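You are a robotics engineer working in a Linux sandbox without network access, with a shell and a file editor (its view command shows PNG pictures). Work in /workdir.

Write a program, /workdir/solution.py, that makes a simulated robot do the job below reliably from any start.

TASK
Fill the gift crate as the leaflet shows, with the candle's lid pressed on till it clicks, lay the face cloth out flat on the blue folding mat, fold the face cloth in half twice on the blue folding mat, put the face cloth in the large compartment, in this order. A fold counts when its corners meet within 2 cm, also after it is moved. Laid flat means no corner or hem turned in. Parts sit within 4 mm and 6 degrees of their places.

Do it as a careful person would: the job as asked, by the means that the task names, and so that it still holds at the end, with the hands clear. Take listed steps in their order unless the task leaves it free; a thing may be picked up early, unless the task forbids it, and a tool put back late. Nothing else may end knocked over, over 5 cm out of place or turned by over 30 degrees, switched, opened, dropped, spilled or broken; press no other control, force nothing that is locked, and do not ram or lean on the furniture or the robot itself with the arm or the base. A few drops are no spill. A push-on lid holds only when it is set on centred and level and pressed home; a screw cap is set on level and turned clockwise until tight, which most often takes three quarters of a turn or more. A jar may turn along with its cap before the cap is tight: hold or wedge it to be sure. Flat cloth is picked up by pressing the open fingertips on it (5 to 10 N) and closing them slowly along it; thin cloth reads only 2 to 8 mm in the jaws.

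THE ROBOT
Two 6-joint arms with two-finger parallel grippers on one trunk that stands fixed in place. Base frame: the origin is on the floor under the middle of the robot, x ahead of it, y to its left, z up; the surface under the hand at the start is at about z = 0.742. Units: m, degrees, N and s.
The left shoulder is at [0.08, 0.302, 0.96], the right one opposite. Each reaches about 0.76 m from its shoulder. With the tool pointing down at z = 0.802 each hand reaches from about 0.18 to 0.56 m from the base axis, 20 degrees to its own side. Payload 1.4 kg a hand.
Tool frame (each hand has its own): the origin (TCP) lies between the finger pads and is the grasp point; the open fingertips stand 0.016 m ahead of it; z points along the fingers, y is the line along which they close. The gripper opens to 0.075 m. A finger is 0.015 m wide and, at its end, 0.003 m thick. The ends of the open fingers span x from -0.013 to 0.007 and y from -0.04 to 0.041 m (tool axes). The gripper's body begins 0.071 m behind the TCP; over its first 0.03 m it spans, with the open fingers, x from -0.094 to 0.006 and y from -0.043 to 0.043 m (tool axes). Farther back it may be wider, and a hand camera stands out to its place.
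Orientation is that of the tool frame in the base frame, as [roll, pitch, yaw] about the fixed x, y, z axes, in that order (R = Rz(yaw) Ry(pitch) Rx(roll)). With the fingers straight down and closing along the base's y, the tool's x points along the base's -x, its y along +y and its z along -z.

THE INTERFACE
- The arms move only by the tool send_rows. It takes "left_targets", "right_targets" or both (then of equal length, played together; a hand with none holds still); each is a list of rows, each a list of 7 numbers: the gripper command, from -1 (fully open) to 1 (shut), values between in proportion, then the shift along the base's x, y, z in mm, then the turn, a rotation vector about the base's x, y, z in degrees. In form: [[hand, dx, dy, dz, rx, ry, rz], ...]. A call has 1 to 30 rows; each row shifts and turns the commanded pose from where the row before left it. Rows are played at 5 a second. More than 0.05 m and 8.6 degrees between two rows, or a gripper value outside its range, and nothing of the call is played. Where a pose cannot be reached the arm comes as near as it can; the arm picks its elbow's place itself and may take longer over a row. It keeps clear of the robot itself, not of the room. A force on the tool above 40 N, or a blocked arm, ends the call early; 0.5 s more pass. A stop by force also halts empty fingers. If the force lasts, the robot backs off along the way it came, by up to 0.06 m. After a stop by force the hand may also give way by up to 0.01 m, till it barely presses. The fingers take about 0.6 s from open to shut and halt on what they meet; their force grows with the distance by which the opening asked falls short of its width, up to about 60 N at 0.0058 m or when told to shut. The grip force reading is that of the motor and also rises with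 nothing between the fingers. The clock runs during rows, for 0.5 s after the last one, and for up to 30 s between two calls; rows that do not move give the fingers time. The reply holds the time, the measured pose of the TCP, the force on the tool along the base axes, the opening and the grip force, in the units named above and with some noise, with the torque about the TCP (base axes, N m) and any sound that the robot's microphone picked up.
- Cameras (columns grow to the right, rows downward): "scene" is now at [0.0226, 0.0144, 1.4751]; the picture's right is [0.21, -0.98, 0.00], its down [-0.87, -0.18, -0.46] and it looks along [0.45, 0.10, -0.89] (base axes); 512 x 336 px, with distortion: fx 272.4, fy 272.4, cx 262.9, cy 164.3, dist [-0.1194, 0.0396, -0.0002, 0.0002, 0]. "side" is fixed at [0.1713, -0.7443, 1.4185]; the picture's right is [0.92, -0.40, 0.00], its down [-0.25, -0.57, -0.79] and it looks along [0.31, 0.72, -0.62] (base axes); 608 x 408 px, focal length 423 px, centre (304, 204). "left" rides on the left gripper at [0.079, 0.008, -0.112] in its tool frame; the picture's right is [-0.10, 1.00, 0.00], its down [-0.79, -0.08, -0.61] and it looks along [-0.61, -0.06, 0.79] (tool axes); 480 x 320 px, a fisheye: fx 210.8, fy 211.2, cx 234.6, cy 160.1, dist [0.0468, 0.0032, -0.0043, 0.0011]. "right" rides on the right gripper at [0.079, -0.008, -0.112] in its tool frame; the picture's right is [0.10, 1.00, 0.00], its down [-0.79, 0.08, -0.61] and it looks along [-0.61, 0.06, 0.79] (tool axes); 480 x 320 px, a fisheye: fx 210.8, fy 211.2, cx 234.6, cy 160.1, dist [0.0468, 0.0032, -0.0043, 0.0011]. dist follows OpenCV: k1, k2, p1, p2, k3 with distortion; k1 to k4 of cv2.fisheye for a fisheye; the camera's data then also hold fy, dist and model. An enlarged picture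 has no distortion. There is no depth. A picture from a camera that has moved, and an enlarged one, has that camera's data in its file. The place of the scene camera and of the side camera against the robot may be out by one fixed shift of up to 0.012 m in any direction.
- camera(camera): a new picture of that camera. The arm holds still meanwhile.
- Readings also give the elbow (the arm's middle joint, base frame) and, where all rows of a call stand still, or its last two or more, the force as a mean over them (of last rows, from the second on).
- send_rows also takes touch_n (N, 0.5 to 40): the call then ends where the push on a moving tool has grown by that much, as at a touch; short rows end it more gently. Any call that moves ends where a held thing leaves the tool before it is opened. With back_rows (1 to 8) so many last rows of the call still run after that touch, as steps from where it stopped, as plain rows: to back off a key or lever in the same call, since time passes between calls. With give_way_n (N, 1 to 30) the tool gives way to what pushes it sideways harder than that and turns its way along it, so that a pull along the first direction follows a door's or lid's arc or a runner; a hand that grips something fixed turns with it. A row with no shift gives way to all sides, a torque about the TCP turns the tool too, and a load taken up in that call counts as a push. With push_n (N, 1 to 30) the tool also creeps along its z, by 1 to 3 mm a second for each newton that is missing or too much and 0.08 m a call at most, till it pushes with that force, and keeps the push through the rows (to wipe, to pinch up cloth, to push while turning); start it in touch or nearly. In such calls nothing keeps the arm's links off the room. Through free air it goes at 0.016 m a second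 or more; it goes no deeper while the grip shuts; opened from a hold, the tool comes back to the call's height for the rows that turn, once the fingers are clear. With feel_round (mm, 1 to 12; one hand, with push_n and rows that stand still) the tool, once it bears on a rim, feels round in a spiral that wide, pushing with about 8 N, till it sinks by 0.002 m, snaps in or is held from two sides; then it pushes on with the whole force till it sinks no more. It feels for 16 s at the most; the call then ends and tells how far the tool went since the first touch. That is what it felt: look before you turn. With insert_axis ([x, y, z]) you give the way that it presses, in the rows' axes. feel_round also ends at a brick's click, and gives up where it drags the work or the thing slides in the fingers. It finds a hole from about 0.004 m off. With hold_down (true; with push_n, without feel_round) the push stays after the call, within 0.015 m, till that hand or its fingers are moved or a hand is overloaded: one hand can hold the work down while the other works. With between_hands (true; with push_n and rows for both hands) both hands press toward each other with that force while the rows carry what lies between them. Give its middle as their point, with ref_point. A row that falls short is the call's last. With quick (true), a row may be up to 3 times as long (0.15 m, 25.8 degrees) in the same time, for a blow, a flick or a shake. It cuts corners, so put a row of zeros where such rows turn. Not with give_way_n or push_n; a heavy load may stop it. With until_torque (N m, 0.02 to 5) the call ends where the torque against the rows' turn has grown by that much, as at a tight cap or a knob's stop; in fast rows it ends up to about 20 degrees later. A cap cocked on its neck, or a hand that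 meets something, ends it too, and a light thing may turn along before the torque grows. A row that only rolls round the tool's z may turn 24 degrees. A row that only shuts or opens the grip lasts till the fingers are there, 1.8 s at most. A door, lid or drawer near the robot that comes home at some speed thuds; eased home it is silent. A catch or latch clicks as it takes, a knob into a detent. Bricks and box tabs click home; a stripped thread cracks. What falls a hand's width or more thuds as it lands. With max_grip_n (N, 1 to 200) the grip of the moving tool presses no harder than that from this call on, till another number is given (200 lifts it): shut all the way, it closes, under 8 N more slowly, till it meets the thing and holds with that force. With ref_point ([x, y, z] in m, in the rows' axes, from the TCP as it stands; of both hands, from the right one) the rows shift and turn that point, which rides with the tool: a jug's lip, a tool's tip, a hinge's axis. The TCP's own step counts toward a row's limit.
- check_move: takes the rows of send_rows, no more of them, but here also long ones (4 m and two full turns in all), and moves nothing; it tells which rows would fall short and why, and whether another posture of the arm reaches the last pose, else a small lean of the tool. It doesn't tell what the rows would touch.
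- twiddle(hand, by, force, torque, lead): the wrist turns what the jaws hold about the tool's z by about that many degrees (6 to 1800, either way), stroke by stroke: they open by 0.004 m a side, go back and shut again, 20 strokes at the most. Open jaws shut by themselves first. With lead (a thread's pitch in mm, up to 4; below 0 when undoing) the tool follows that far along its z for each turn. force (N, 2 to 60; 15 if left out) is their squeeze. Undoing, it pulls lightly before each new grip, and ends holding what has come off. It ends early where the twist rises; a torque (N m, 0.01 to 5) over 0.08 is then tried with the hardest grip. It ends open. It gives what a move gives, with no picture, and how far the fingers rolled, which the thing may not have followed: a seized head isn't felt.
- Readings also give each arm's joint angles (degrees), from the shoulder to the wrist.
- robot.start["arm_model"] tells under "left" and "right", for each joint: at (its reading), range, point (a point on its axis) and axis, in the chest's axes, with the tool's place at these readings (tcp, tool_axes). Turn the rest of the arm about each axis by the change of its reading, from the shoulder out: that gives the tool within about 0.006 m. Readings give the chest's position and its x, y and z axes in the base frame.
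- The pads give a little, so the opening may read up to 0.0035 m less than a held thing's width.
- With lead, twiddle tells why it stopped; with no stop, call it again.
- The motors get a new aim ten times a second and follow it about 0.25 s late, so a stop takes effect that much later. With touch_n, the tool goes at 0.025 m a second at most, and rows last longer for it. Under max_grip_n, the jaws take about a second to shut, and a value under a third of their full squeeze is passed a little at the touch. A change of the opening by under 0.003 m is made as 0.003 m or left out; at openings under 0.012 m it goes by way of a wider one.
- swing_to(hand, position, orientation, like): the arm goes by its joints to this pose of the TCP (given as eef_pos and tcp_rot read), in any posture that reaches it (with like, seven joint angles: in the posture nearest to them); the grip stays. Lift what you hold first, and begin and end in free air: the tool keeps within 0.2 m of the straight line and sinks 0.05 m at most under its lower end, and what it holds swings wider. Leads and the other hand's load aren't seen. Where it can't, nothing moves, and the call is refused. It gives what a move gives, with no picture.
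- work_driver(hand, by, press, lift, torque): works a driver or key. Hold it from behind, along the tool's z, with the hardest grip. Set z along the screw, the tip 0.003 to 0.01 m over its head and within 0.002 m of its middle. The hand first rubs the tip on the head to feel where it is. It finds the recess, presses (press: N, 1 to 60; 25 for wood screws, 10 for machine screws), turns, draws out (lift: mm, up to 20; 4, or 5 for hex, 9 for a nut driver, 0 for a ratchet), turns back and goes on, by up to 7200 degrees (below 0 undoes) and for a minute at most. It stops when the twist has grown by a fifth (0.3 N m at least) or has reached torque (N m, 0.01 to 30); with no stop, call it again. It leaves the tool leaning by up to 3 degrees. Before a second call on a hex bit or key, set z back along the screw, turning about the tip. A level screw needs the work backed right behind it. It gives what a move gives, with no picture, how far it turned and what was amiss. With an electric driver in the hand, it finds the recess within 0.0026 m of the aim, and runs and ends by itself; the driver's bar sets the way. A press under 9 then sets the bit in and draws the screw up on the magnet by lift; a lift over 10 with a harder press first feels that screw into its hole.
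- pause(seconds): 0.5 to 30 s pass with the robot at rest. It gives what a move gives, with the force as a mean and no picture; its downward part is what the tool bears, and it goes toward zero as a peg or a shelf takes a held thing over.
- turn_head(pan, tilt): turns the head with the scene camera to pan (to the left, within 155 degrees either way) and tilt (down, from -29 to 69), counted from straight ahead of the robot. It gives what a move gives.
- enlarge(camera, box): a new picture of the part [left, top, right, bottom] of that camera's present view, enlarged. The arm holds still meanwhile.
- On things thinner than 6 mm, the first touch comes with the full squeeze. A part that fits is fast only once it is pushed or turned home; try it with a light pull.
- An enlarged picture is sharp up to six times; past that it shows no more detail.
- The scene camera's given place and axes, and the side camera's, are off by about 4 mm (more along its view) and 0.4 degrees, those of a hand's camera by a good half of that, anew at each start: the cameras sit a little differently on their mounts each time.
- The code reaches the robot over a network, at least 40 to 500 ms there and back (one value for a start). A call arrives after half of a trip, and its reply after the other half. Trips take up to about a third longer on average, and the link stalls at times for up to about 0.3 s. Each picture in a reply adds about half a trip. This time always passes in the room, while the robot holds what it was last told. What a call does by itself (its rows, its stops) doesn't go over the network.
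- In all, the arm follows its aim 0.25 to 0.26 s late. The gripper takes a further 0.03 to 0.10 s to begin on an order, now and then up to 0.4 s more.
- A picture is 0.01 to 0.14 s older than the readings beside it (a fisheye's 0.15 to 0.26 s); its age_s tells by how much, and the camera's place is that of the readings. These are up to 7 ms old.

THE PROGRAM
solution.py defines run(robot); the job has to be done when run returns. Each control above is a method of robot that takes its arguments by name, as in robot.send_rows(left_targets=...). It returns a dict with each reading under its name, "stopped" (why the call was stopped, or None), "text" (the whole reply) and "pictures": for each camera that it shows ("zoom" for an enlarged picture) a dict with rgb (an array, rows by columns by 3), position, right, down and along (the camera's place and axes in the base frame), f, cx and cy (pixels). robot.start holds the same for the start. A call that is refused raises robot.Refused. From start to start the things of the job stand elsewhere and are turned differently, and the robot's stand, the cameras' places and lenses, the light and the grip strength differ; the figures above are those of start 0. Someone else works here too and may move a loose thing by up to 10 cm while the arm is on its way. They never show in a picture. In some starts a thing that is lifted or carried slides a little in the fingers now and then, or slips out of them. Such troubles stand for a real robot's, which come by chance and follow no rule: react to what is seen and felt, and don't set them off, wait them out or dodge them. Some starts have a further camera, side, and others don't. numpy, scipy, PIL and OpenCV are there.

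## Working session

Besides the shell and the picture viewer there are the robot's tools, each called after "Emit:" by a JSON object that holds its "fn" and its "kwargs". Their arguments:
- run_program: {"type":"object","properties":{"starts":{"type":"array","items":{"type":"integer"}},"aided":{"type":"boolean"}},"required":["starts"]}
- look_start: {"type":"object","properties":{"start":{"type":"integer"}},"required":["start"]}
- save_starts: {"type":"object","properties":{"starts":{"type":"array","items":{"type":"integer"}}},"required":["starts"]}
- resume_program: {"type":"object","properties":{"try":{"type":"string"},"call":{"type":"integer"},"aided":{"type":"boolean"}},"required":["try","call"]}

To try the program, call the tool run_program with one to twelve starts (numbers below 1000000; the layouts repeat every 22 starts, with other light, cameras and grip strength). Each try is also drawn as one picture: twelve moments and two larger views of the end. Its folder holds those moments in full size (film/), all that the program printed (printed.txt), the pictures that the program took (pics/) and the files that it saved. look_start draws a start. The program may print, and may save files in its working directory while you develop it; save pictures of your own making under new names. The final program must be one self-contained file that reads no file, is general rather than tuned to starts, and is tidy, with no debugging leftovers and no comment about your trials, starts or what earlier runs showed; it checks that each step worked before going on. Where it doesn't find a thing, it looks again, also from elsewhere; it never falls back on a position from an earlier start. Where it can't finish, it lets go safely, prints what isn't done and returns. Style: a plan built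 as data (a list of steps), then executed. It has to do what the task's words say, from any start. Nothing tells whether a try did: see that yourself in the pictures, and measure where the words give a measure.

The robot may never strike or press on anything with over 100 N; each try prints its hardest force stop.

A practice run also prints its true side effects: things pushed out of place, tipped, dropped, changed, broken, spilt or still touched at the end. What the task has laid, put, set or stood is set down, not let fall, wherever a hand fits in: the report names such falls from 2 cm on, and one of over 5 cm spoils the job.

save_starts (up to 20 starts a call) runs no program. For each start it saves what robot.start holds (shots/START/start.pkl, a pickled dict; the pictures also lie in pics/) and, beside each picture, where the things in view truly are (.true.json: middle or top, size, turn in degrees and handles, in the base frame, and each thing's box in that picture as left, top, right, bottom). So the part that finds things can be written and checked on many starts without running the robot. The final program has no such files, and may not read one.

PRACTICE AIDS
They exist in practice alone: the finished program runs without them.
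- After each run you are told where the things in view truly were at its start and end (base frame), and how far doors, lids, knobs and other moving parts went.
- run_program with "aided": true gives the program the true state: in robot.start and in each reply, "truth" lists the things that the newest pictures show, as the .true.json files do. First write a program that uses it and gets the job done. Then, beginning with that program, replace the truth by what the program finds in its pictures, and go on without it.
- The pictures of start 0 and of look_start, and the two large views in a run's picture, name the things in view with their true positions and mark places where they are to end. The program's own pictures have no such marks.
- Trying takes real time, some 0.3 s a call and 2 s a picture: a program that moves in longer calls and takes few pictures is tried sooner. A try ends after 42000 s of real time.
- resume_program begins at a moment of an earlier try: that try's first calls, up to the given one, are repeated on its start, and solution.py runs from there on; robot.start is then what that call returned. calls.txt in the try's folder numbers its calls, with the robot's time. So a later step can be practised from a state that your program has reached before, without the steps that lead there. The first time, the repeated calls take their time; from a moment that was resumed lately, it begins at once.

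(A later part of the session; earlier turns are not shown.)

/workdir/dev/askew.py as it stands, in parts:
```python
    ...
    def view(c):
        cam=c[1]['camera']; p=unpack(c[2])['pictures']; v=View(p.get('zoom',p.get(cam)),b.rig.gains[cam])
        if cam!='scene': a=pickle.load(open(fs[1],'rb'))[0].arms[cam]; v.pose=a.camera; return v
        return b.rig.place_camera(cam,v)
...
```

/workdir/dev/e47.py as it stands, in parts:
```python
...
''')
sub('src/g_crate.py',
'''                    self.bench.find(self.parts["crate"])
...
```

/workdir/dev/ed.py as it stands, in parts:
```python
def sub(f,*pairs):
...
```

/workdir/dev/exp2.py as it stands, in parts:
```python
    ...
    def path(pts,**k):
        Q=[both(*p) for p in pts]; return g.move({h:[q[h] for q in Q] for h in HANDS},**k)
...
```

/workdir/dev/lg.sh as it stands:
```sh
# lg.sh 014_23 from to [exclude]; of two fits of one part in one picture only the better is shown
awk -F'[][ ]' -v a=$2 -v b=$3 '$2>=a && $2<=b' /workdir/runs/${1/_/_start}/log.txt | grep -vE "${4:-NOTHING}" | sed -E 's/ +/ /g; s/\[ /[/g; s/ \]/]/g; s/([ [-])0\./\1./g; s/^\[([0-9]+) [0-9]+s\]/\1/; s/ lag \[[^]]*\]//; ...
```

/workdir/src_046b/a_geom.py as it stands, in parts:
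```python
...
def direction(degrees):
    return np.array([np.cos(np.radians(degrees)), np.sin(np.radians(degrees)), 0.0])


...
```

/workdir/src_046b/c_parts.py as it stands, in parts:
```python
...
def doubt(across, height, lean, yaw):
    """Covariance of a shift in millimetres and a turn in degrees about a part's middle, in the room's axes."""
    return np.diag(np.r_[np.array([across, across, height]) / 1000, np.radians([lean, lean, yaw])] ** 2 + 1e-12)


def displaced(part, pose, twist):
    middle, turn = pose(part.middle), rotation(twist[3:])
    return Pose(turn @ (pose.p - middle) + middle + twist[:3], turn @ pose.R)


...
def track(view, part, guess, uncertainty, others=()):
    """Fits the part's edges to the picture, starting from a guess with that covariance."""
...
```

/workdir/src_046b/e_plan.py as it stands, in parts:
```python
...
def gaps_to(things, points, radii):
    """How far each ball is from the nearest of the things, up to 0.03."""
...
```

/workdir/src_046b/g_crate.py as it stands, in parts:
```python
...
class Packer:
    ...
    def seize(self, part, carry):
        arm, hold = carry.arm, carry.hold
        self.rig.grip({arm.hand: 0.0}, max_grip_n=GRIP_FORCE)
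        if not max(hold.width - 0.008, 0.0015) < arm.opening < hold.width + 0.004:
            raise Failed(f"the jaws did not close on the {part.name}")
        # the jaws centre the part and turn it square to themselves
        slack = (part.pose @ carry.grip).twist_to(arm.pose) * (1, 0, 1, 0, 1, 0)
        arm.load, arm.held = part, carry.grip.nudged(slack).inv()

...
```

```bash
cd /workdir && bash dev/lg.sh 046_603 150 215 | cut -c1-220 | head -90
```

```text
150 grip {'left': (0.0, .0, 19.5)}
150 DROP lotion from r .605
150 PRINT lotion: the held thing left the tool
150 FREE_HANDS
152 grip {'left': (0.012, .0121, .0)}
153 FIND crate
155 crate q .86 [.6 -.4 -1.1] .0° err [.1 -.4 -1.1] yaw -.3 lean .0/0
155 FIND lotion
156 lotion q .21 [-.4 -3.7 ] .0° err [-31 -512.1 43.9] lean .0/90
162 spot lotion q .56 err [1.3 .6 -.5] lean 90.0/90
162 spot lotion q .53 err [.9 .6 -.4] lean 90.0/90
162 spot lotion q .48 err [1.7 1.8 -.4] lean 90.0/90
162 spot lotion q .48 err [-7.2 10.7 -.5] lean 90.0/90
163 lotion q .77 [-2.4 -.8 2.4] 1.5° err [-3.4 -1.2 4.9] lean 91.4/90
163 lotion q .57 [4.3 3 -7.2] 5.2° err [-26.2 -10.7 32.4] lean 94.2/90
163 lotion q .69 [5.4 3.1 -7.7] 15.3° err [-13.2 -5.3 16.8] lean 92.8/90
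163 lotion q .74 [7.9 4.1 -10.7] 2.6° err [-10.6 -4.3 13.8] lean 92.4/90
163 lotion q .71 [8.9 4.4 -11.8] 19.9° err [-9.7 -4 12.7] lean 91.9/90
163 lotion q .74 [8 4.1 -10.9] 2.6° err [-10.5 -4.2 13.6] lean 92.3/90
163 lotion q .42 [-3.5 .6 1.9] 5.1° err [-4.6 .1 4.4] lean 85.4/90
163 lotion q .46 [-8.5 11 -6.3] 8.4° err [-38.9 -2.7 33.2] lean 82.5/90
163 lotion q .44 [4.7 1.9 -5.8] 11.5° err [-13.8 -6.5 18.7] lean 82.8/90
163 lotion q .55 [-7.3 11.4 -7.2] 5.9° err [-25.8 3 17.3] lean 85.0/90
163 lotion q .29 [4 2.9 -6.2] 14.4° err [-14.6 -5.4 18.3] lean 107.5/90
163 lotion q .53 [-7.6 11.3 -6.9] 5.8° err [-26.1 2.9 17.6] lean 85.2/90
163 lotion q .77 [-2.5 -1.2 3.2] .2° err [-2.1 -.7 3.3] lean 91.3/90
163 lotion q .78 [-2 -1.2 2.8] 1.3° err [-2.3 -.7 3.6] lean 91.3/90
163 lotion q .77 [-2 -1.1 2.8] 1.3° err [-2.2 -.7 3.5] lean 91.3/90
163 lotion q .77 [-2.4 -1.2 3.1] .7° err [-2.2 -.7 3.4] lean 91.3/90
163 lotion q .78 [-1.9 -1.3 2.9] 1.8° err [-2.2 -.7 3.4] lean 91.3/90
163 lotion q .78 [-1.2 -1.4 2.8] 3.8° err [-2.5 -.8 3.9] lean 91.4/90
163 lotion q .59 [-.1 -.6 .7] 2.0° err [-15.2 7.6 4.2] lean 86.4/90
163 lotion q .60 [- -.6 .7] 2.1° err [-15 7.6 4.1] lean 86.6/90
163 lotion q .79 [-.5 -.3 .7] .3° err [-.1 .2 .8] lean 91.1/90
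163 lotion q .79 [-.5 -.3 .7] .3° err [-.3 .1 1.1] lean 91.1/90
163 lotion q .80 [-.5 -.3 .7] .4° err [-.1 .2 .8] lean 91.1/90
163 lotion q .78 [-.5 -.3 .7] .3° err [-.2 .1 1] lean 91.1/90
163 lotion q .79 [-.3 -.2 .4] .0° err [-.4  1.3] lean 91.1/90
163 lotion q .41 [-1.3 1.4 -.4] .6° err [-1.4 1.6 .4] lean 88.4/90
164 lotion q .78 [-2.5 -1 3] 1.6° err [-4 -1.5 5.6] lean 91.5/90
164 lotion q .72 [8.9 4.9 -12.2] 4.5° err [-21.9 -8.9 27.4] lean 93.9/90
164 lotion q .72 [4.5 2.6 -6.3] 15.1° err [-14.4 -5.8 18.3] lean 93.0/90
164 lotion q .75 [8.5 4.2 -11] 2.6° err [-10.4 -4.2 13.6] lean 92.4/90
164 lotion q .70 [4.1 2.5 -5.8] 21.0° err [-14.8 -5.9 18.8] lean 92.9/90
164 lotion q .74 [8.5 4.2 -11.1] 2.6° err [-10.4 -4.2 13.5] lean 92.4/90
164 lotion q .44 [-.2  .5] 14.1° err [-1.7 -.5 3.1] lean 77.8/90
164 lotion q .41 [-8.2 11.1 -6] 8.7° err [-39 -2.7 33.5] lean 82.1/90
164 lotion q .44 [3.8 1.2 -4.1] 12.3° err [-15.1 -7.2 20.4] lean 83.6/90
164 lotion q .33 [1.8 1.8 -3] 1.1° err [-17.1 -6.6 21.6] lean 89.2/90
164 lotion q .55 [-6.4 11.6 -7.9] 23.0° err [-25.3 3.2 16.7] lean 85.2/90
164 lotion q .49 [4.4 1.4 -4.9] 7.5° err [-14.6 -7 19.7] lean 83.6/90
164 lotion q .79 [-2.7 -1.3 3.5] .2° err [-2.4 -.8 3.6] lean 91.4/90
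164 lotion q .78 [-2.4 -1.3 3.2] 1.2° err [-2.6 -.9 4] lean 91.4/90
164 lotion q .78 [-2.4 -1.3 3.2] 1.2° err [-2.6 -.9 3.9] lean 91.4/90
164 lotion q .79 [-2.2 -1.5 3.3] 1.9° err [-2.6 -.9 3.9] lean 91.4/90
164 lotion q .79 [-1.9 -1.6 3.2] 3.1° err [-2.8 -1 4.1] lean 91.5/90
164 lotion q .78 [-2.2 -1.5 3.3] 1.9° err [-2.6 -.9 3.9] lean 91.4/90
164 lotion q .58 [-.3 -.6 .9] 1.6° err [-15 7.6 4] lean 86.5/90
164 lotion q .46 [.7 -.1 ] 1.8° err [-1.7 -1.6 4.4] lean 83.2/90
164 lotion q .79 [-.6 -.3 .8] .4° err [-.2 .1 1] lean 91.1/90
164 lotion q .79 [-.6 -.3 .8] .3° err [-.2 .2 .9] lean 91.1/90
164 lotion q .79 [-.6 -.3 .8] .4° err [-.2 .1 1] lean 91.1/90
164 lotion q .79 [-.6 -.3 .8] .3° err [-.4  1.2] lean 91.2/90
164 lotion q .79 [-.4 -.2 .5] .0° err [-.6 - 1.5] lean 91.1/90
164 lotion q .40 [.1 -.3 .2] .2° err [-.1 -.2 1.1] lean 89.1/90
164 PICK lotion left hd -34 tilt 29 -> hd -42 tilt 30 tip [6.5  70.5] w .018600000000000002 final False
165 travel l [.642 .249 .801] m 17.3 o .0332
166 lotion q .81 [1.8 2.2 -.5] .9° err [1.2 2.2 .9] lean 91.3/90
167 l z .7620 off [-2.1 .1 -1.9] [.1 .2 -.2] F [-3  2] o .0332
167 SEIZE
168 grip {'left': (0.0, .0267, 36.4)}
168 PRINT lotion: the jaws did not close on the lotion
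168 FREE_HANDS
170 grip {'left': (0.0387, .0387, .1)}
171 FIND crate
173 crate q .86 [.2 -.1 -.3] .0° err [.2 -.6 -1.4] yaw -.3 lean .0/0
173 FIND lotion
174 lotion q .75 [-2.1 -2 .8] 1.8° err [-1.8 -.8 1.8] lean 91.3/90
174 PICK lotion left hd -33 tilt 24 -> hd -42 tilt 25 tip [6.5  70.5] w .018600000000000002 final False
175 travel l [.643 .249 .802] m 6.2 o .0357
176 lotion q .79 [4.2 1.8 .5] 1.0° err [2.4 1 2.2] lean 91.2/90
177 l z .7636 off [-.2 .5 -.4] [ .2 -.1] F [1 - 1] o .0357
177 SEIZE
178 grip {'left': (0.0, .0267, 35.6)}
178 PRINT lotion: the jaws did not close on the lotion
178 FREE_HANDS
180 grip {'left': (0.0387, .0387, .1)}
181 FIND crate
183 crate q .85 [ - -.1] .0° err [.3 -.6 -1.5] yaw -.3 lean .0/0
183 FIND lotion
```

```bash
cd /workdir && bash dev/lg.sh 046_603 183 240 "lotion q|spot" | cut -c1-220 | head -70; python3 dev/show.py 3 1 046_603:166,174,176
```

```text
183 crate q .85 [ - -.1] .0° err [.3 -.6 -1.5] yaw -.3 lean .0/0
183 FIND lotion
184 PICK lotion left hd -33 tilt 24 -> hd -114 tilt 25 tip [6.5  70.5] w .018600000000000002 final False
185 travel l [.643 .248 .803] m 6.1 o .0357
187 l z .7630 off [-.4 .1 -1.6] [.1 .5 -.1] F [-6 -1 1] o .0357
187 SEIZE
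188 grip {'left': (0.0, .0267, 35.2)}
188 PRINT lotion: the jaws did not close on the lotion
188 FREE_HANDS
190 grip {'left': (0.0387, .0387, .1)}
191 FIND crate
193 crate q .86 [-  ] .0° err [.3 -.6 -1.5] yaw -.3 lean .0/0
193 FIND lotion
203 PICK lotion left hd -33 tilt 24 -> hd -114 tilt 25 tip [6.5  70.5] w .018600000000000002 final False
204 travel l [.644 .249 .802] m 8.2 o .0357
206 l z .7625 off [-2.3 .6 -2.5] [.1 .4 .1] F [2 - -] o .0357
206 SEIZE
207 grip {'left': (0.0, .0267, 36.8)}
207 PRINT lotion: the jaws did not close on the lotion
207 FREE_HANDS
209 grip {'left': (0.0387, .0387, .1)}
210 FIND crate
212 crate q .85 [- - -] .0° err [.3 -.6 -1.5] yaw -.3 lean .0/0
212 FIND lotion
222 PICK lotion left hd -34 tilt 29 -> hd -42 tilt 30 tip [6.5  70.5] w .018600000000000002 final False
223 travel l [.646 .249 .801] m 15.7 o .0357
225 l z .7625 off [-1 .2 ] [ .1 -.1] F [-2  2] o .0357
225 SEIZE
226 grip {'left': (0.0, .0177, 34.9)}
226 SET_DOWN
227 travel l [.396 -.025 .782] m 55.0 o .0177
229 l z .7624 off [-2 1.9 2.6] [.9 .6 -] F [-4 4 13] o .0177
229 LET_GO
230 grip {'left': (0.0337, .0338, .1)}
231 l z .7968 off [2.4 -2 1.2] [-.5 -.3 -] F [  -] o .0338
231 PICK lotion right hd -42 tilt -31 -> hd 40 tilt 60 tip [6.5  46] w .028 final False
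232 travel r [.385 -.015 .802] m 31.7 o .045
234 r z .7599 off [.3 -.6 .9] [-.3 .3 .1] F [  1] o .045
234 SEIZE
235 grip {'right': (0.0, .027, 35.6)}
235 SET_DOWN
236 travel r [.371 -.01 .817] m 28.5 o .0267
238 r z .7995 off [-.1 -1.1 .9] [-.2 .1 -.3] F [-1 -1 3] o .0267
238 LET_GO
239 grip {'right': (0.0427, .0428, .1)}
240 r z .8444 off [2.8 3.5 6.3] [1 -1.1 -] F [1 -1 -2] o .0428
240 PICK lotion right hd 40 tilt 40 -> hd 9 tilt 40 tip [3.6  70.5] w .018600000000000002 final True
3
```

View /workdir/view/a.png

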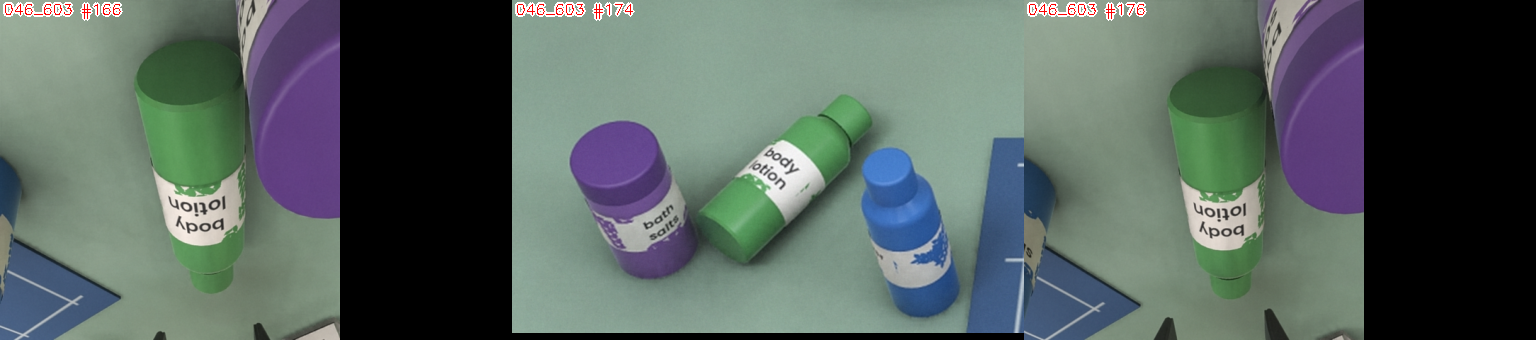

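```bash
cd /workdir && bash dev/lg.sh 046_613 392 440 "spot" | cut -c1-220 | head -90; sed -n 1,140p src/e_plan.py
```

```text
392 lid q .82 [-3 9.6 .6] .0° err [-1.1 .1 2] lean 2.2/0
392 PICK lid left hd 0 tilt 47 -> hd -40 tilt 45 tip [4.6  4] w .039200000000000006 final False
393 travel l [.703 .28 .788] m 16.3 o .055
394 lid q .88 [.1 .9 -1.3] .3° err [-1.1 1 .7] lean 2.0/0
395 l z .7566 off [.7 -2.1 .2] [-.1 -.3 -.2] F [-4 -1 2] o .055
395 SEIZE
396 grip {'left': (0.0, .038, 36.0)}
396 SET_DOWN
397 travel l [.362 .01 .779] m 44.2 o .038
398 lid q .89 [-.6 .7 .2] .3° err [-2.8 -.9 2.9] lean .5/2
398 lid q .87 [-.7 .8 .2] .4° err [-2.9 -.8 2.9] lean .5/2
399 l z .7584 off [.5 -1.2 1.7] [- -.2 -.1] F [-5 4 10] o .038
399 LET_GO
400 grip {'left': (0.054, .054, .1)}
401 l z .7782 off [1.8 -1.7 1.7] [-.6 -.7 -] F [  -2] o .054
401 PICK lid right hd 50 tilt 30 -> hd 50 tilt 30 tip [1.7  4] w .039200000000000006 final True
402 travel r [.361 .005 .791] m 59.6 o .0537
403 lid q .09 [2.7 -7.7 -10.7] .0° err [21.3 45.1 -9.2] lean .2/0
403 PRINT lid: the lid is no longer where it was
403 FREE_HANDS
405 FIND crate
407 crate q .88 [.2 -.3 -.6] .0° err [.6 -.3 -.6] yaw .2 lean .0/0
407 FIND lid
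408 lid q .19 [-3.1 -7.6 -.1] .0° err [15.5 45.2 1.4] lean .2/0
409 lid q .32 [1.3 - -.2] .0° err [234.8 -348 52.7] lean .0/0
416 lid q .72 [-5.5 .8 3] 2.3° err [-1.1 .3 4.3] lean 2.3/0
416 lid q .60 [-6.2 2.3 5.9] 11.8° err [-17.5 4 44.2] lean 11.8/0
416 lid q .57 [-2.8 .4 -3.6] 24.4° err [-7.7 1.2 19.7] lean 14.5/0
416 lid q .64 [1.2 -.1 -12.8] 16.8° err [-3.7 .7 10.5] lean 1.3/0
416 lid q .70 [-2.8 .5 -3] 2.8° err [-7.8 1.3 20.3] lean 20.4/0
416 lid q .58 [-2.9 .4 -3.2] 3.8° err [-7.9 1.3 20.1] lean 15.0/0
416 lid q .71 [-1.8 .2 4.2] .1° err [-.7 .3 3.4] lean 2.2/0
416 lid q .61 [-2.7 .3 6.5] 3.8° err [-4 .7 11.1] lean 18.5/0
416 lid q .74 [-1.6 .2 3.8] 4.1° err [-.4 .2 2.6] lean 2.8/0
416 lid q .71 [-1.3 -1.3 2.5] 10.7° err [-1.2 .3 4.7] lean 1.2/0
416 lid q .58 [4.4 -.6 -.2] 7.6° err [3.7 -.4 3] lean 22.0/0
416 lid q .60 [4.7 -.8 -1.1] 6.1° err [4 -.6 2] lean 20.1/0
416 lid q .75 [-.4  1] .4° err [.5 .1 .3] lean 3.1/0
416 lid q .74 [-.4  .9] 1.5° err [.7  -] lean 3.6/0
416 lid q .75 [-.4  1] 3.4° err [.8  -.3] lean 2.3/0
416 lid q .51 [-.5 .2 .9] 2.8° err [-1.6 .5 5.1] lean 19.8/0
416 lid q .73 [-.3 .1 .8] .4° err [.2 .1 1.1] lean 2.8/0
417 lid q .59 [.5  -1.5] 20.7° err [4.9 -.6 -.2] lean 20.7/0
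417 lid q .55 [-6.2 -.4 5.2] 12.0° err [-17.5 1.2 43.5] lean 12.0/0
417 lid q .69 [-6.2 1 4.5] 27.3° err [-11.1 1.7 27.8] lean 19.6/0
417 lid q .58 [-.6 -.1 -8.5] 14.1° err [-5.5 .7 14.9] lean 5.1/0
417 lid q .69 [-2.9 .6 -3] 2.9° err [-7.8 1.3 20.4] lean 19.9/0
417 lid q .61 [-2.4 .5 -4.4] 4.7° err [-7.3 1.2 18.9] lean 14.2/0
417 lid q .70 [-.3  1] 14.8° err [-1.7 .4 5.5] lean 4.8/0
417 lid q .59 [-2.1 .1 5.1] 5.1° err [-3.3 .5 9.7] lean 15.9/0
417 lid q .68 [-.5  1.5] 12.5° err [-1.2 .3 4.4] lean 1.7/0
417 lid q .58 [.8 -.2 -1.7] 1.3° err [3.6 -.5 3.1] lean 21.9/0
417 lid q .74 [-1.4 .5 3.3] 3.9° err [-.7 .3 3.4] lean 1.2/0
417 lid q .71 [-.8 1.6 1.9] 12.8° err [-1.1 .3 4.2] lean .8/0
417 lid q .76 [-.5 .1 1.1] 2.1° err [.7  -.1] lean 1.0/0
417 lid q .76 [-.4  .9] 2.4° err [.9  -.5] lean 3.2/0
417 lid q .72 [-.3  .8] 4.0° err [.4 .1 .8] lean .8/0
417 lid q .77 [-.4 .1 1] 1.3° err [.7  -.1] lean 3.0/0
417 lid q .74 [-.3 .1 .9] .3° err [.4 .1 .8] lean 2.7/0
418 lid q .52 [-6.6 -.2 4.6] 19.3° err [-5.4 -.7 19] lean 109.2/0
418 lid q .57 [-9 3.7 8.1] 30.5° err [-23.6 5.5 59.6] lean 120.4/0
418 lid q .54 [-3.7 -.6 -2.6] 3.0° err [-11.8 .3 33.8] lean 107.5/0
418 lid q .54 [-3.7 -.6 -1.4] 17.8° err [-11.8 .3 35.1] lean 106.6/0
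418 lid q .31 [-16.1 2 -1.5] 8.2° err [-24.3 2.8 34.9] lean 80.0/0
418 lid q .52 [-8 -.8 7.3] 17.3° err [-16.1  43.7] lean 107.3/0
418 lid q .75 [.6 -2.1 -3.1] 14.5° err [-3.1 .7 8.9] lean 132.8/0
418 lid q .74 [-.4 1.8 -3.1] 25.6° err [-3.2 .7 9.4] lean 131.6/0
418 lid q .73 [-.9 1.9 -3.1] 24.9° err [-3.3 .7 9.5] lean 131.5/0
418 lid q .49 [-1.2 .2 3] 1.1° err [-3.8 -.9 15.6] lean 109.7/0
418 lid q .49 [.5 4.3 3.1] 4.2° err [-2.5 2.4 15.6] lean 111.3/0
418 lid q .31 [-1.1 -.3 1.1] .8° err [-16.3 1.2 13.5] lean 79.7/0
418 lid q .74 [.3 - -.7] .8° err [-3.5 .8 10] lean 133.6/0
418 lid q .72 [.3 - -.7] 1.5° err [-3.6 .8 10.2] lean 133.1/0
418 lid q .73 [.3 - -.7] 1.4° err [-3.6 .8 10.2] lean 132.9/0
418 lid q .49 [.1 .3 .2] 1.1° err [-2.5 -.8 12.8] lean 109.6/0
418 lid q .74 [.2 - -.5] .1° err [-3.3 .7 9.5] lean 133.7/0
419 lid q .75 [-3.1 1.4 -5.8] 46.4° err [-2.9 .6 8.7] lean 47.4/0
419 lid q .45 [-3.1 -.5 -1.3] 16.9° err [-18.6 1.1 50.1] lean 73.8/0
419 lid q .38 [-2 -1.6 6.1] 16.6° err [-11.2 -1 42.5] lean 91.5/0
419 lid q .53 [-.7 2.3 -3.6] 18.5° err [-9.9 2.9 32.9] lean 71.6/0
419 lid q .57 [-6.7 .9 2.4] 18.7° err [-15.9 1.5 38.9] lean 58.0/0
419 lid q .52 [-.3 2.2 -3.5] 21.8° err [-9.5 2.8 32.9] lean 68.8/0
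419 lid q .77 [1.2 -.2 -2.9] 2.1° err [-2.5 .5 7.8] lean 45.4/0
419 lid q .74 [1.8 .7 -3.4] 12.0° err [-2.9 .6 8.6] lean 47.0/0
419 lid q .49 [-.7 .2 2.1] 6.3° err [-2 1.9 14.7] lean 68.9/0
419 lid q .56 [-4.2 -1.7 3.9] 7.7° err [-5.1 -.1 16.4] lean 63.4/0
419 lid q .50 [1.1 2.6 2.1] 12.2° err [-1.8 1.3 14.6] lean 63.6/0
419 lid q .40 [1.9 1.5 -2.8] 2.4° err [3.8 -1.6 8.9] lean 89.3/0
419 lid q .76 [.3 - -.8] .0° err [-3.3 .6 9.6] lean 45.4/0
419 lid q .73 [.3 -.1 -.8] .8° err [-3.4 .7 9.9] lean 46.3/0


# ---------------------------------------------------------------- planning

TIP = np.array([0.003, 0.0, 0.0145])
TRUNK_X, TRUNK_Z = 0.168, 0.9

# sections of a finger in the tool's axes, in millimetres: z, front x, back x, thickness
FINGER = ((14.5, 6, -3, 2.5), (9, 7, -8.5, 4), (4, 7, -13, 5), (-3, 7, -20, 6), (-11, 7, -27, 8),
          (-20, 9, -36, 11), (-30, 11, -46, 17), (-40, 14, -60, 24), (-55, 18, -88, 31))


def hand_balls(hand):
    """Balls that cover the shut hand: their centres, their radii, and how they move as the jaws open."""
    balls = [(x, side * thick / 2, z, thick / 2, side / 2) for z, front, back, thick in FINGER
             for x in np.linspace(back + thick / 2.5, front - thick / 2.5, 5) for side in (-1, 1)]
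    balls += [(-44 + 40 * np.cos(angle), 38 * np.sin(angle), -81, 10, 0) for angle in np.arange(14) * np.pi / 7]
    balls += [(-44, 0, z, 34, 0) for z in (-105, -145, -185)] + [(x, 0, -126, 9, 0) for x in (10, 35, 60)]
    balls += [(84, y - 8 * SIDE[hand], -124, 15, 0) for y in (-7, 7)]
    balls = np.array(balls, float)
    centres = balls[:, :3] / 1000
    return centres, balls[:, 3] / 1000 + 0.025 * np.maximum(norm(centres) - 0.03, 0), balls[:, 4:] * EY


HAND_BALLS = {hand: hand_balls(hand) for hand in HANDS}


def gaps_to(things, points, radii):
    """How far each ball is from the nearest of the things, up to 0.03."""
    radii = np.broadcast_to(radii, points.shape[:-1])
    gaps = np.full(radii.shape, 0.03)
    for thing in things:
        near = (np.abs(thing.pose.local(points) - thing.middle) - thing.half).max(-1) < radii + 0.03
        gaps[near] = np.minimum(gaps[near], thing.distance(points[near]) - radii[near])
    return gaps


def hand_clearance(arm, poses, widths, things):
    """For each tool pose, the least gap of the fingers to the things, and of the rest of the hand also to table and trunk."""
    centres, radii, opens = HAND_BALLS[arm.hand]
    points = poses(centres + np.reshape(widths, (-1, 1, 1)) * opens)
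    gaps, ends = gaps_to(things, points, radii), centres[:, 2] > -0.025
    x, z = points[..., 0] - arm.errors[9], points[..., 2]
    room = np.minimum(z - MAT_Z, np.maximum(x - TRUNK_X, z - TRUNK_Z)) - radii
    return gaps[:, ends].min(1), np.minimum(gaps, room)[:, ~ends].min(1)


def hand_gaps(poses):
    """For each pair of tool poses, given by hand, how near the two hands come to each other."""
    left, right = (poses[hand](HAND_BALLS[hand][0]) for hand in HANDS)
    return (norm(left[:, :, None] - right[:, None]) - HAND_BALLS["left"][1][:, None] - HAND_BALLS["right"][1]).min((1, 2))


def awkwardness(arm, poses, widths, things, rise):
    """A cost for each tool pose: infinite where the arm can't hold it and rise from it, or the hand has no room."""
    margin = np.minimum(arm.margin(poses), arm.margin(poses.raised(rise)))
    costs, fine = np.full(len(margin), np.inf), margin > 0.3
    if fine.any():
        poses = poses[fine]
        fingers, body = hand_clearance(arm, poses, np.broadcast_to(widths, fine.shape)[fine], things)
        twist = np.abs(arm.chain.inverse(poses)[0] - arm.chain.limits.mean(1))[:, 4:].sum(1)
        costs[fine] = np.where((fingers > -0.001) & (body > -0.002), 0, np.inf) + 0.25 * twist ** 2 + (
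            np.exp(-margin[fine, None] / (4, 16)).sum(1) * 2 + 4 * np.exp(-fingers / 0.002) + 6 * np.exp(-body / 0.006))
    return costs


def fingertips_at(point, heading, tilt, roll=0.0):
    """The tool's pose with the fingertips at the point, set forward so that the pads bear right above it."""
    axes = attitude(heading, tilt, roll)
    return Pose(point + 0.00019 * np.clip(tilt - 21, -34, 34) * direction(heading) - axes @ TIP, axes)


@dataclass
class Hold:
    """The tool's pose and tilt in a part's frame, the width between the jaws, and how much wider they may open."""
    tool: Pose
    tilt: float
    width: float
    spare: float
    cost: float


def hold_at(point, heading, tilt, width, spare, cost):
    """A hold from lengths in millimetres."""
    return Hold(fingertips_at(np.array(point) / 1000, heading, tilt), tilt, width / 1000, spare / 1000,
                cost + ((tilt - 15) / 40) ** 2)


# where round parts may be taken: height of the fingertips, width there, and a cost for a poor grip
GRIPS = {"shower gel": ((70.5, 18.6, 0.6), (46, 28, 0), (36, 28, 0.3)),
         "lotion": ((70.5, 18.6, 0.6), (46, 28, 0), (36, 28, 0.3)),
         "lip balm": ((58, 18, 0.6), (50, 18, 0), (36, 18, 0.3)),
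         "bath salts": ((53, 34, 0.8), (47, 34, 0), (34, 34, 0.3)),
         "candle": ((38, 35.2, 3), (28, 38, 0.6), (24, 38, 0)),
         "lid": ((6.5, 39.2, 1.5), (4, 39.2, 0))}

# where shut fingertips take hold of a part to slide it over the table, how far it may be slid, and how far they bear down
HOOKS = {"crate": ([(-0.106, 0, 0.030), (-0.106, 0.075, 0.030)], 0.042, 0.0),
         "insert": ([(x / 1000, 0, 0.020) for x, radius in HOLES.values() if radius > 12], 0.12, 0.0),
         "lid": (np.array([(8, 0, 13), (2, 12, 13), (2, -12, 13), (0, 0, 13), (-8, 0, 13), (-14, 0, 13)]) / 1000, 0.06, 0.012)}


def hooks_of(part):
    """A fallen divider or insert is pushed by one of its ends, a fallen round part is drawn by its upper side."""
    if not part.fallen:
        return HOOKS.get(part.name, ([], 0, 0))
    if not part.round:
        return [part.middle + side * 0.106 * EX for side in (-1, 1)], 0.12, 0.004
    top = part.half[0] * unit(at_height(part.pose.R[2], 0))
    return [part.middle * along + about(UP, turn) @ top for along in (1, 0.5, 1.5) for turn in (-45, 0, 45)], 0.06, 0.008


def roll_of(part):
    """By how many degrees, in quarter turns, the part has rolled over about its length."""
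    return 90 * round(np.degrees(np.arctan2(*part.pose.R[2, 1:])) / 90)


def end_holds(part, roll):
    """Holds from above near the ends of a long box that has rolled over so far."""
    turn = about(EX, -roll)
    top, width = Pose(part.middle + turn[:, 2] * part.half, turn), 2000 * abs(turn[:, 1] @ part.half)
    holds = [hold_at((x, 0, -deep), heading, tilt, width, spare, ((abs(x) - 55) / 20) ** 2 + (6 - deep) / 5 + (20 - spare) / 4)
             for x in (-80, -65, -50, -35, 35, 50, 65, 80) for deep in (4, 11) for heading in (0, 180)
             for tilt in range(-10, 61, 10) for spare in (12, 20)]
    return [replace(hold, tool=top @ hold.tool) for hold in holds]


FACE_HOLDS = [hold_at((x, 0, 34), 0, tilt, 6, 22, ((x + 35) / 15) ** 2) for x in range(-50, 41, 15) for tilt in range(-40, 51, 10)]


def lowest_tip(tool, width):
    return tool(TIP)[2] - abs(tool.R[2, 1]) * width / 2


def holds_of(part):
    """The ways to hold the part, and the turns that leave it looking the same."""
    tilts = range(-10, 71, 5)
    if part.round:
        tilts = range(-175, 181, 5) if part.fallen else tilts
        holds = [hold_at((0, 0, z), 0, tilt, width, 16, cost) for z, width, cost in GRIPS[part.name] for tilt in tilts]
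```

```bash
cd /workdir && bash dev/lg.sh 046_613 420 450 "spot" | grep -v "lid q .[0-6]" | cut -c1-220 | head -40; sed -n '/^def resting_poses/,$p' src/c_parts.py
```

```text
420 travel r [.335 -.044 .806] m 5.8 o .0537
421 PRINT lid: the lid is no longer where it was
421 FREE_HANDS
423 FIND crate
425 crate q .87 [.1 - -.2] .0° err [.6 -.3 -.8] yaw .2 lean .0/0
425 FIND lid
426 lid q .76 [ -.1 -.2] .0° err [-3 .5 8.8] lean 45.4/0
426 PICK lid right hd 165 tilt -15 -> hd 50 tilt 30 tip [1.7  4] w .039200000000000006 final True
427 travel r [.335 -.044 .806] m 5.8 o .0537
428 PRINT lid: the lid is no longer where it was
428 FREE_HANDS
430 FIND crate
432 crate q .88 [ - -] .0° err [.7 -.3 -.8] yaw .2 lean .0/0
432 FIND lid
433 lid q .75 [.1 - -.2] .0° err [-3 .5 8.6] lean 45.4/0
441 lid q .79 [-6.1 1.1 4.3] 27.2° err [-11 1.8 27.6] lean 19.9/0
441 lid q .71 [-2.8 .6 -3] 4.6° err [-7.7 1.4 20.3] lean 16.8/0
441 lid q .70 [-.2 - .8] 15.0° err [-1.6 .4 5.4] lean 4.9/0
441 lid q .71 [-4.3 .9 .3] 13.4° err [-1.2 .3 4.4] lean 5.0/0
441 lid q .73 [-.4 .1 1.2] 10.1° err [-1.1 .3 4.3] lean 4.4/0
441 lid q .71 [-.9 1.5 2.4] 10.6° err [-1.2 .3 4.5] lean 1.0/0
441 lid q .73 [-1.3 .6 3.1] 4.5° err [-.7 .3 3.5] lean 1.6/0
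441 lid q .74 [-.3  .8] 4.0° err [.4 .1 .6] lean .6/0
441 lid q .76 [-.4 .1 .9] 3.7° err [.7  -.2] lean 2.2/0
441 lid q .77 [-.4 .1 .9] 3.3° err [.8  -.4] lean 2.4/0
441 lid q .74 [-.3 .1 .9] 3.8° err [.3 .1 .9] lean 1.3/0
441 lid q .76 [-.4 .1 .9] .2° err [.5 .1 .5] lean 2.2/0
442 lid q .71 [-5.4 .8 2.7] 1.3° err [-1 .3 4] lean 1.3/0
442 lid q .72 [-2.5 .5 -3.7] 6.1° err [-7.4 1.3 19.6] lean 14.7/0
442 lid q .75 [-1.3 .2 3.1] 4.3° err [-.1 .2 1.9] lean 3.0/0
442 lid q .72 [-1.6 .1 3.7] 6.2° err [-.9 .3 3.7] lean 1.6/0
442 lid q .73 [-.9 1.6 2.3] 10.7° err [-1.2 .3 4.5] lean 1.2/0
442 lid q .76 [-.4 .1 1] .1° err [.5 .1 .4] lean 2.9/0
442 lid q .76 [-.4  .9] 3.7° err [.8  -.4] lean 2.6/0
442 lid q .75 [-.4  .9] 1.9° err [.7  -.2] lean 3.5/0
442 lid q .71 [-.3 .1 .9] 5.1° err [.3 .1 1.1] lean .5/0
442 lid q .73 [-.3  .8] .3° err [.2 .1 1.2] lean 2.6/0
443 lid q .74 [.3 2.3 -3.8] 25.2° err [-2.9 .7 8.8] lean 131.6/0
443 lid q .73 [-.9 2.2 -3.7] 26.6° err [-3 .7 8.9] lean 131.3/0
443 lid q .74 [-2.3 2 -4.2] 17.4° err [-2.7 .6 8.2] lean 132.2/0
def resting_poses(part, fallen):
    """The ways in which the part may stand or lie on the table, with its middle over the origin."""
    if fallen:
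        return [part.resting(UP * TABLE_Z, about(UP, yaw) @ about(EX, 90)) for yaw in range(0, 360, 12 if part.round else 8)]
    yaws = {"crate": range(-30, 31, 5), "divider": range(-90, 90, 6), "insert": range(-90, 90, 9)}
    return [level(UP * (TABLE_Z + HOLDER_FLOOR * (part.name == "divider")), yaw) for yaw in yaws.get(part.name, [0])]


def half_turns(part, pose, upright):
    """The pose, and the other poses that give the part about the same outline."""
    axes = {"crate": [], "divider": [], "lid": [], "insert": [UP, EX, EY]}.get(part.name, [EY])
    poses = [pose] + [displaced(part, pose, np.r_[0, 0, 0, np.pi * pose.R @ axis]) for axis in axes]
    return [pose for pose in poses if pose.lean < 45 or not upright]


def patches(view, part, others):
    """The pixels that have the part's colour and don't belong to another thing. The crate's wood shows by its shade of yellow."""
    mask, yellow = view.mask(part.colour) & ~view.mask("table"), view.hsv[..., 0] - 12 * view.hsv[..., 2]
    for other in others:
        if other is not part and other.pose is not None and other.colour in LOOKALIKES.get(part.colour, ()):
            own = (yellow > 26.7) & (yellow < 41) if other.colour == "wood" and part.colour != "white" else True
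            mask &= ~(convex_mask(view, view.project(other.pose(other.hull))) & own)
    return mask


def matches(view, part, others, fallen):
    """Poses on the table at which the part's outline fits a patch of its colour, each with a score."""
    mask, bright = patches(view, part, others), view.hsv[..., 2]
    table = convex_mask(view, pixels_of(shrink(view.mask("table") & (bright > np.percentile(bright, 90) / 2), 7)))
    count, labels, stats, centres = cv2.connectedComponentsWithStats(grow(mask, 5).astype(np.uint8))
    for blob in 1 + np.argsort(-stats[1:, 4])[:12]:
        for rest in resting_poses(part, fallen):
            middle = rest(part.middle)
            spot = view.on_plane(centres[blob], middle[2])
            outline = view.project(rest(part.hull) + spot - middle) - centres[blob]
            outline = cv2.convexHull(np.rint(outline).astype(np.int32))
            area, size = cv2.contourArea(outline), np.abs(outline).max() + 6
            if norm(spot[:2]) > 1.05 or area < 12 or stats[blob, 4] < 0.15 * area:
                break
            inside = cv2.fillConvexPoly(np.zeros((2 * size + 1,) * 2, np.uint8), outline + size, 1) > 0
            ring = grow(inside, 11) & ~inside
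            kernel = (inside / inside.sum() - ring / ring.sum()).astype(np.float32)
            left, top, width, height = stats[blob, :4]
            window = np.pad(mask, size)[top:top + height + 2 * size, left:left + width + 2 * size]
            _, score, _, at = cv2.minMaxLoc(cv2.matchTemplate(window.astype(np.float32), kernel, cv2.TM_CCORR))
            spot = view.on_plane(np.add(at, (left, top)), middle[2])
            if score > 0.2 and view.lookup(table, view.project(at_height(spot, TABLE_Z))):
                yield score, rest.shifted(spot - middle)


def rough_poses(views, part, others, fallen):
    """The three best matches that differ from one another."""
    poses = []
    for _, pose in sorted((match for view in views for match in matches(view, part, others, fallen)), key=lambda match: -match[0]):
        if all(norm(pose(part.middle) - other(part.middle)) > 0.02 or abs(wrap(pose.angle_to(other), 180)) > 20 for other in poses):
            poses.append(pose)
    return poses[:3]


def grounded(view, part, pose, others):
    """The pose moved along the line of sight till the part rests on the table or on other things."""
    core = pose(part.middle + 0.96 * (np.r_[part.hull, (part.hull + np.roll(part.hull, 1, 0)) / 2] - part.middle))
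    ray = pose(part.middle) - view.pose.p
    shifts = (TABLE_Z + np.arange(0, 0.06, 0.001) - pose(part.hull)[:, 2].min())[:, None] * ray / ray[2]
    return pose.shifted(shifts[np.argmax(gaps_to(others, core + shifts[:, None], 0).min(1) > -0.001)])


def fit_patch(view, part, guess, others):
    """Fits a plain part, which may have fallen on other things at any slant, to its patch of colour and to its edges."""
    near = grow(convex_mask(view, view.project(guess(part.hull))), 61)
    pixels = pixels_of(grow(largest_blob(shrink(patches(view, part, []), 3) & near), 5))
    ways = np.array([direction(angle)[:2] for angle in range(0, 360, 10)]).T
    patch, bounds = convex_mask(view, pixels), (pixels @ ways).max(0, initial=-1e3)

    def outlined(pose, leeway):
        def misfit(twist):
            return (view.project(displaced(part, pose, twist)(part.hull)) @ ways).max(0) - bounds
        return displaced(part, pose, solve(misfit, np.sqrt(np.diag(leeway)), spread=4.0))

    def tracked(pose, leeway, credit):
        sighting = track(view, part, pose, leeway, others)
        shape = convex_mask(view, view.project(part.edges(sighting.pose, view.pose.p, others)[0]))
        overlap = (shape & patch).sum() / ((shape | patch).sum() + 1)
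        return Sighting(sighting.pose, credit + 0.3 * sighting.quality - 2 * (1 - overlap), 2 * len(part.hull))

    flat = guess.raised(CRATE_FLOOR * any(other.distance(guess(part.middle)) < 0 for other in others))
    sightings = [tracked(pose, doubt(6, 1, 0, 5), 0.7) for pose in (flat, outlined(flat, doubt(10, 0, 0, 10)))]
    for way in map(direction, range(0, 360, 60)):
        pose = displaced(part, guess, np.r_[0, 0, 0, np.radians(25) * way])
        for leeway in (doubt(10, 5, 10, 10), doubt(3, 0.5, 5, 5)):
            pose = grounded(view, part, outlined(pose, leeway), others)
        sightings.append(tracked(pose, doubt(2, 1, 3, 2), 0.63))
    return best_of(sightings)


def fit_edges(view, part, guess, others):
    """Fits a part that has marks, and may have fallen on other things at any slant, by its edges alone."""
    ray = guess(part.middle) - view.pose.p
    poses = [displaced(part, pose, np.r_[rise * ray / ray[2], np.radians(slant) * direction(way)]) for pose in half_turns(part, guess, False)
             for rise, slant, way in [(0.003, 0, 0), (0.04, 0, 0)] + [(0.025, 18, guess.yaw + way) for way in range(0, 360, 90)]]
    for leeway, kept in ((doubt(8, 4, 10, 6), 8), (doubt(4, 3, 6, 3), 4), (doubt(2, 1, 3, 2), 1)):
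        sightings = sorted((track(view, part, pose, leeway, others) for pose in poses), key=lambda sighting: -sighting.evidence)[:kept]
        poses = [grounded(view, part, sighting.pose, others) for sighting in sightings]
    # the outline is the same any way up: the marks decide
    twins = [track(view, part, pose, doubt(1, 1, 1, 1), others) for pose in half_turns(part, sightings[0].pose, False)]
    return max(twins, key=lambda twin: (twin.quality - 0.75 * sightings[0].quality) * twin.points)


def spot(view, part, others, fallen=False):
    """The best sighting of the part anywhere in the picture, standing or lying; or None."""
    sightings = [track(view, part, pose, doubt(6, 1, 0, 5 * part.shows_yaw(pose)), others)
                 for rough in rough_poses([view], part, others, fallen) for pose in half_turns(part, rough, not fallen)]
    sightings = [sighting for sighting in sightings if view.contains(view.project(sighting.pose(part.hull))).mean() > 0.85]
    for twin in (other for other in others if other.colour == part.colour and other is not part):
        sightings = [sighting for sighting in sightings if np.median(twin.distance(sighting.pose(part.hull))) > 0.015]
    return best_of(sightings)
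```

```bash
cd /workdir && grep -n "def doubt" -A6 src/*.py && cat > dev/e48.py <<'E'
import sys; sys.path.insert(0,'dev')
from ed import sub
sub('src/c_parts.py','''    ray = guess(part.middle) - view.pose.p
    poses = [displaced(part, pose, np.r_[rise * ray / ray[2], np.radians(slant) * direction(way)]) for pose in half_turns(part, guess, False)
             for rise, slant, way in [(0.003, 0, 0), (0.04, 0, 0)] + [(0.025, 18, guess.yaw + way) for way in range(0, 360, 90)]]
    for leeway, kept in ((doubt(8, 4, 10, 6), 8), (doubt(4, 3, 6, 3), 4), (doubt(2, 1, 3, 2), 1)):
        sightings = sorted((track(view, part, pose, leeway, others) for pose in poses), key=lambda sighting: -sighting.evidence)[:kept]
''','''    ray = guess(part.middle) - view.pose.p
    propped = min(gaps_to(others, guess(part.hull) + rise * ray / ray[2], 0).min() for rise in (0, 0.04)) < 0.01
    starts = [(0.003, 0, 0)] + propped * ([(0.04, 0, 0)] + [(0.025, 18, guess.yaw + way) for way in range(0, 360, 90)])
    poses = [displaced(part, pose, np.r_[rise * ray / ray[2], np.radians(slant) * direction(way)])
             for pose in half_turns(part, guess, False) for rise, slant, way in starts]
    for shift, rise, lean, turn, kept in ((8, 4, 10, 6, 8), (4, 3, 6, 3, 4), (2, 1, 3, 2, 1)):
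        leeway = doubt(shift, rise, lean if propped else 1, turn)
        sightings = sorted((track(view, part, pose, leeway, others) for pose in poses), key=lambda sighting: -sighting.evidence)[:kept]
''')
sub('src/g_crate.py','''        if not max(hold.width - 0.008, 0.0015) < arm.opening < hold.width + 0.004:''',
'''        widest = 2 * part.half[0] if part.round else hold.width
        if not max(hold.width - 0.008, 0.0015) < arm.opening < widest + 0.004:''')
E
python3 dev/e48.py && cat dev/t.py | head -40; sed -n 1,110p src/c_parts.py
```

```text
src/c_parts.py:177:def doubt(across, height, lean, yaw):
src/c_parts.py-178-    """Covariance of a shift in millimetres and a turn in degrees about a part's middle, in the room's axes."""
src/c_parts.py-179-    return np.diag(np.r_[np.array([across, across, height]) / 1000, np.radians([lean, lean, yaw])] ** 2 + 1e-12)
src/c_parts.py-180-
src/c_parts.py-181-
src/c_parts.py-182-def displaced(part, pose, twist):
src/c_parts.py-183-    middle, turn = pose(part.middle), rotation(twist[3:])
from f1 import *
X=[];out=[]
for c in rows(['030','031','034','035','043']):
    if len(c['sh'])<4 or not all(c['sh']): continue
    a,b,p=c['a'],c['b'],c['p']; e=np.array([a[1]-a[0],a[2]-a[3]]); lay=int(c['d'][-3:])%22
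    sh=np.array([s[0] for s in c['sh']]); plan=p[:,6]-b[[0,3],0]; drag=plan.mean()-2 if lay in(0,5,11,3,4,8,12,15,17,18,20) else 0
    base=b[[0,3],0]+drag+sh[2:]; ct=c['carried'][:,4]-base; lt=c['lined'][:,4]-base; cz=c['carried'][:,6]; lz=c['lined'][:,6]
    bite=b[[1,2],0]-c['pinched'][:,4]
    X.append([e[:,0].mean(),ct.mean(),cz.mean(),lt.mean(),lz.mean(),bite.mean(),drag>0,c['pinched'][:,0].mean(),p[:,5].mean(),(b[[1,2],0]-b[[0,3],0]).mean(),int(c['d'][:3])])
X=np.array(X,float); np.set_printoptions(precision=1,suppress=True,linewidth=150)
names='e ct cz lt lz bite drag open tilt side run'.split()
print(len(X)); print(dict(zip(names,np.corrcoef(X.T)[0].round(2)))); print(X.mean(0),X.std(0))
for sel in (X[:,6]>0,X[:,6]==0):
    Y=X[sel]; print(Y.mean(0),Y.std(0)); print(dict(zip(names,np.corrcoef(Y.T)[0].round(2))))
A=np.c_[X[:,1:10]-X[:,1:10].mean(0),np.ones(len(X))]; w=np.linalg.lstsq(A,X[:,0],rcond=None)[0]; r=X[:,0]-A@w; se=np.sqrt(np.diag(np.linalg.inv(A.T@A))*r.var()*len(X)/(len(X)-10))
for n,a,s in zip(names[1:],w,se): print(n,'%.2f +- %.2f'%(a,s))
print(r.std()); print(X[np.argsort(X[:,1])][:,:7])


# ---------------------------------------------------------------- the parts

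@dataclass
class Solid:
    """A box or an upright cylinder in its part's frame."""
    centre: np.ndarray
    half: np.ndarray
    round: bool

    def distance(self, points):
        off = np.abs(points - self.centre)
        off = np.stack([norm(off[..., :2]), off[..., 2]], -1) - self.half[1:] if self.round else off - self.half
        return norm(np.maximum(off, 0)) + np.minimum(off.max(-1), 0)

    def blocks(self, points, ends):
        """Whether the lines from the points to their ends pass through it."""
        start, step, half = points - self.centre, ends - points + 1e-12, self.half - 0.0004
        enter, leave = np.sort([(-half - start) / step, (half - start) / step], 0)
        if self.round:
            speed = norm(step[:, :2])
            nearest = -dot(start[:, :2], step[:, :2]) / speed ** 2
            miss = norm(start[:, :2] + nearest[:, None] * step[:, :2])
            within = np.sqrt(np.maximum(half[0] ** 2 - miss ** 2, 0)) / speed
            enter[:, 0], leave[:, 0] = nearest - within, nearest + within
        return np.maximum(enter.max(1), 0) < np.minimum(leave.min(1), 1)

    def rim(self, end, spacing, ease=0.0):
        """Points round its top (end = 1) or bottom (end = -1), each with the edge's direction."""
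        if self.round:
            angle = np.linspace(0, 2 * np.pi, int(2 * np.pi * self.half[0] / spacing) + 4, endpoint=False)
            out = np.c_[np.cos(angle), np.sin(angle), 0 * angle]
            return np.c_[self.centre + (out + end * UP) * (self.half - ease), np.cross(UP, out)]
        return np.concatenate([self.line((sign * out + end * UP) * self.half, along, spacing)
                               for out, along in ((EX, EY), (EY, EX)) for sign in (-1, 1)])

    def line(self, middle, along, spacing):
        count = int(2 * (self.half @ along) / spacing) + 6
        shares = (np.arange(count)[:, None] + 0.5) * 2 / count - 1
        return np.c_[self.centre + middle + shares * along * self.half, np.tile(along, (count, 1))]

    def sides(self, eye, spacing):
        """Points on its upright edges, or on the outline of its round wall as the eye sees it."""
        if self.round:
            toward = at_height(eye - self.centre, 0)
            angle = np.degrees(np.arccos(min(self.half[0] / norm(toward), 1)))
            middles = [direction(bearing(toward) + sign * angle) for sign in (-1, 1)]
        else:
            middles = [a * EX + b * EY for a in (-1, 1) for b in (-1, 1)]
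        return np.concatenate([self.line(middle * self.half, UP, spacing) for middle in middles])


def box(x, y, z, is_round=False):
    """A solid from its spans in millimetres; a single number is a half width."""
    low, high = np.transpose([span if np.ndim(span) else (-span, span) for span in (x, y, z)]) / 1000
    return Solid((low + high) / 2, np.abs(high - low) / 2, is_round)


def cylinder(radius, z, x=0.0):
    return box((x - radius, x + radius), radius, z, True)


def rings(radius, *heights):
    """Solids whose top edges are the borders of a label or a cap."""
    return [cylinder(radius, (0, z)) for z in heights]


@dataclass(eq=False)
class Part:
    """A rigid thing. Its frame stands at the middle of its foot.

    `drawn` are the solids whose edges show in pictures, `rims` those of which only the top edge shows.
    """
    name: str
    colour: str
    solids: list
    drawn: list = None
    rims: list = ()
    holes: list = ()
    pose: Pose = None
    seated_in: "Part" = None

    def __post_init__(self):
        self.drawn = self.drawn or self.solids
        self.round = self.solids[0].round
        self.half = np.max([solid.centre + solid.half for solid in self.solids], 0) * (1, 1, 0.5)
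        self.height = 2 * self.half[2]
        self.middle = UP * self.half[2]
        self.hull = np.concatenate([solid.rim(end, 0.008) for solid in self.drawn for end in (-1, 1)])[:, :3]

    @property
    def fallen(self):
        return self.pose.lean > 45

    def distance(self, points):
        local = self.pose.local(points)
        return np.max([np.min([solid.distance(local) for solid in self.solids], 0)]
                      + [-hole.distance(local) for hole in self.holes], 0)

    def resting(self, spot, turn):
        """Its pose when it rests on the spot, turned so."""
        return Pose(spot - at_height(turn @ self.middle, (self.hull @ turn[2]).min()), turn)

    def shows_yaw(self, pose):
        return not self.round or abs(pose.R[2, 2]) < 0.9

    def blocks(self, pose, points, ends):
        points, ends = pose.local(points), pose.local(ends)
        return np.any([solid.blocks(points, ends) for solid in self.solids], 0)
```

```bash
cd /workdir && cat solution.py | head -20; L="[6]" python3 dev/mock.py 0 | grep -v HIT; cp -r src src_047
```

```text
import sys; sys.path.insert(0,'/workdir/dev')
from x import run
6 clock 295 cpu 12.3
```

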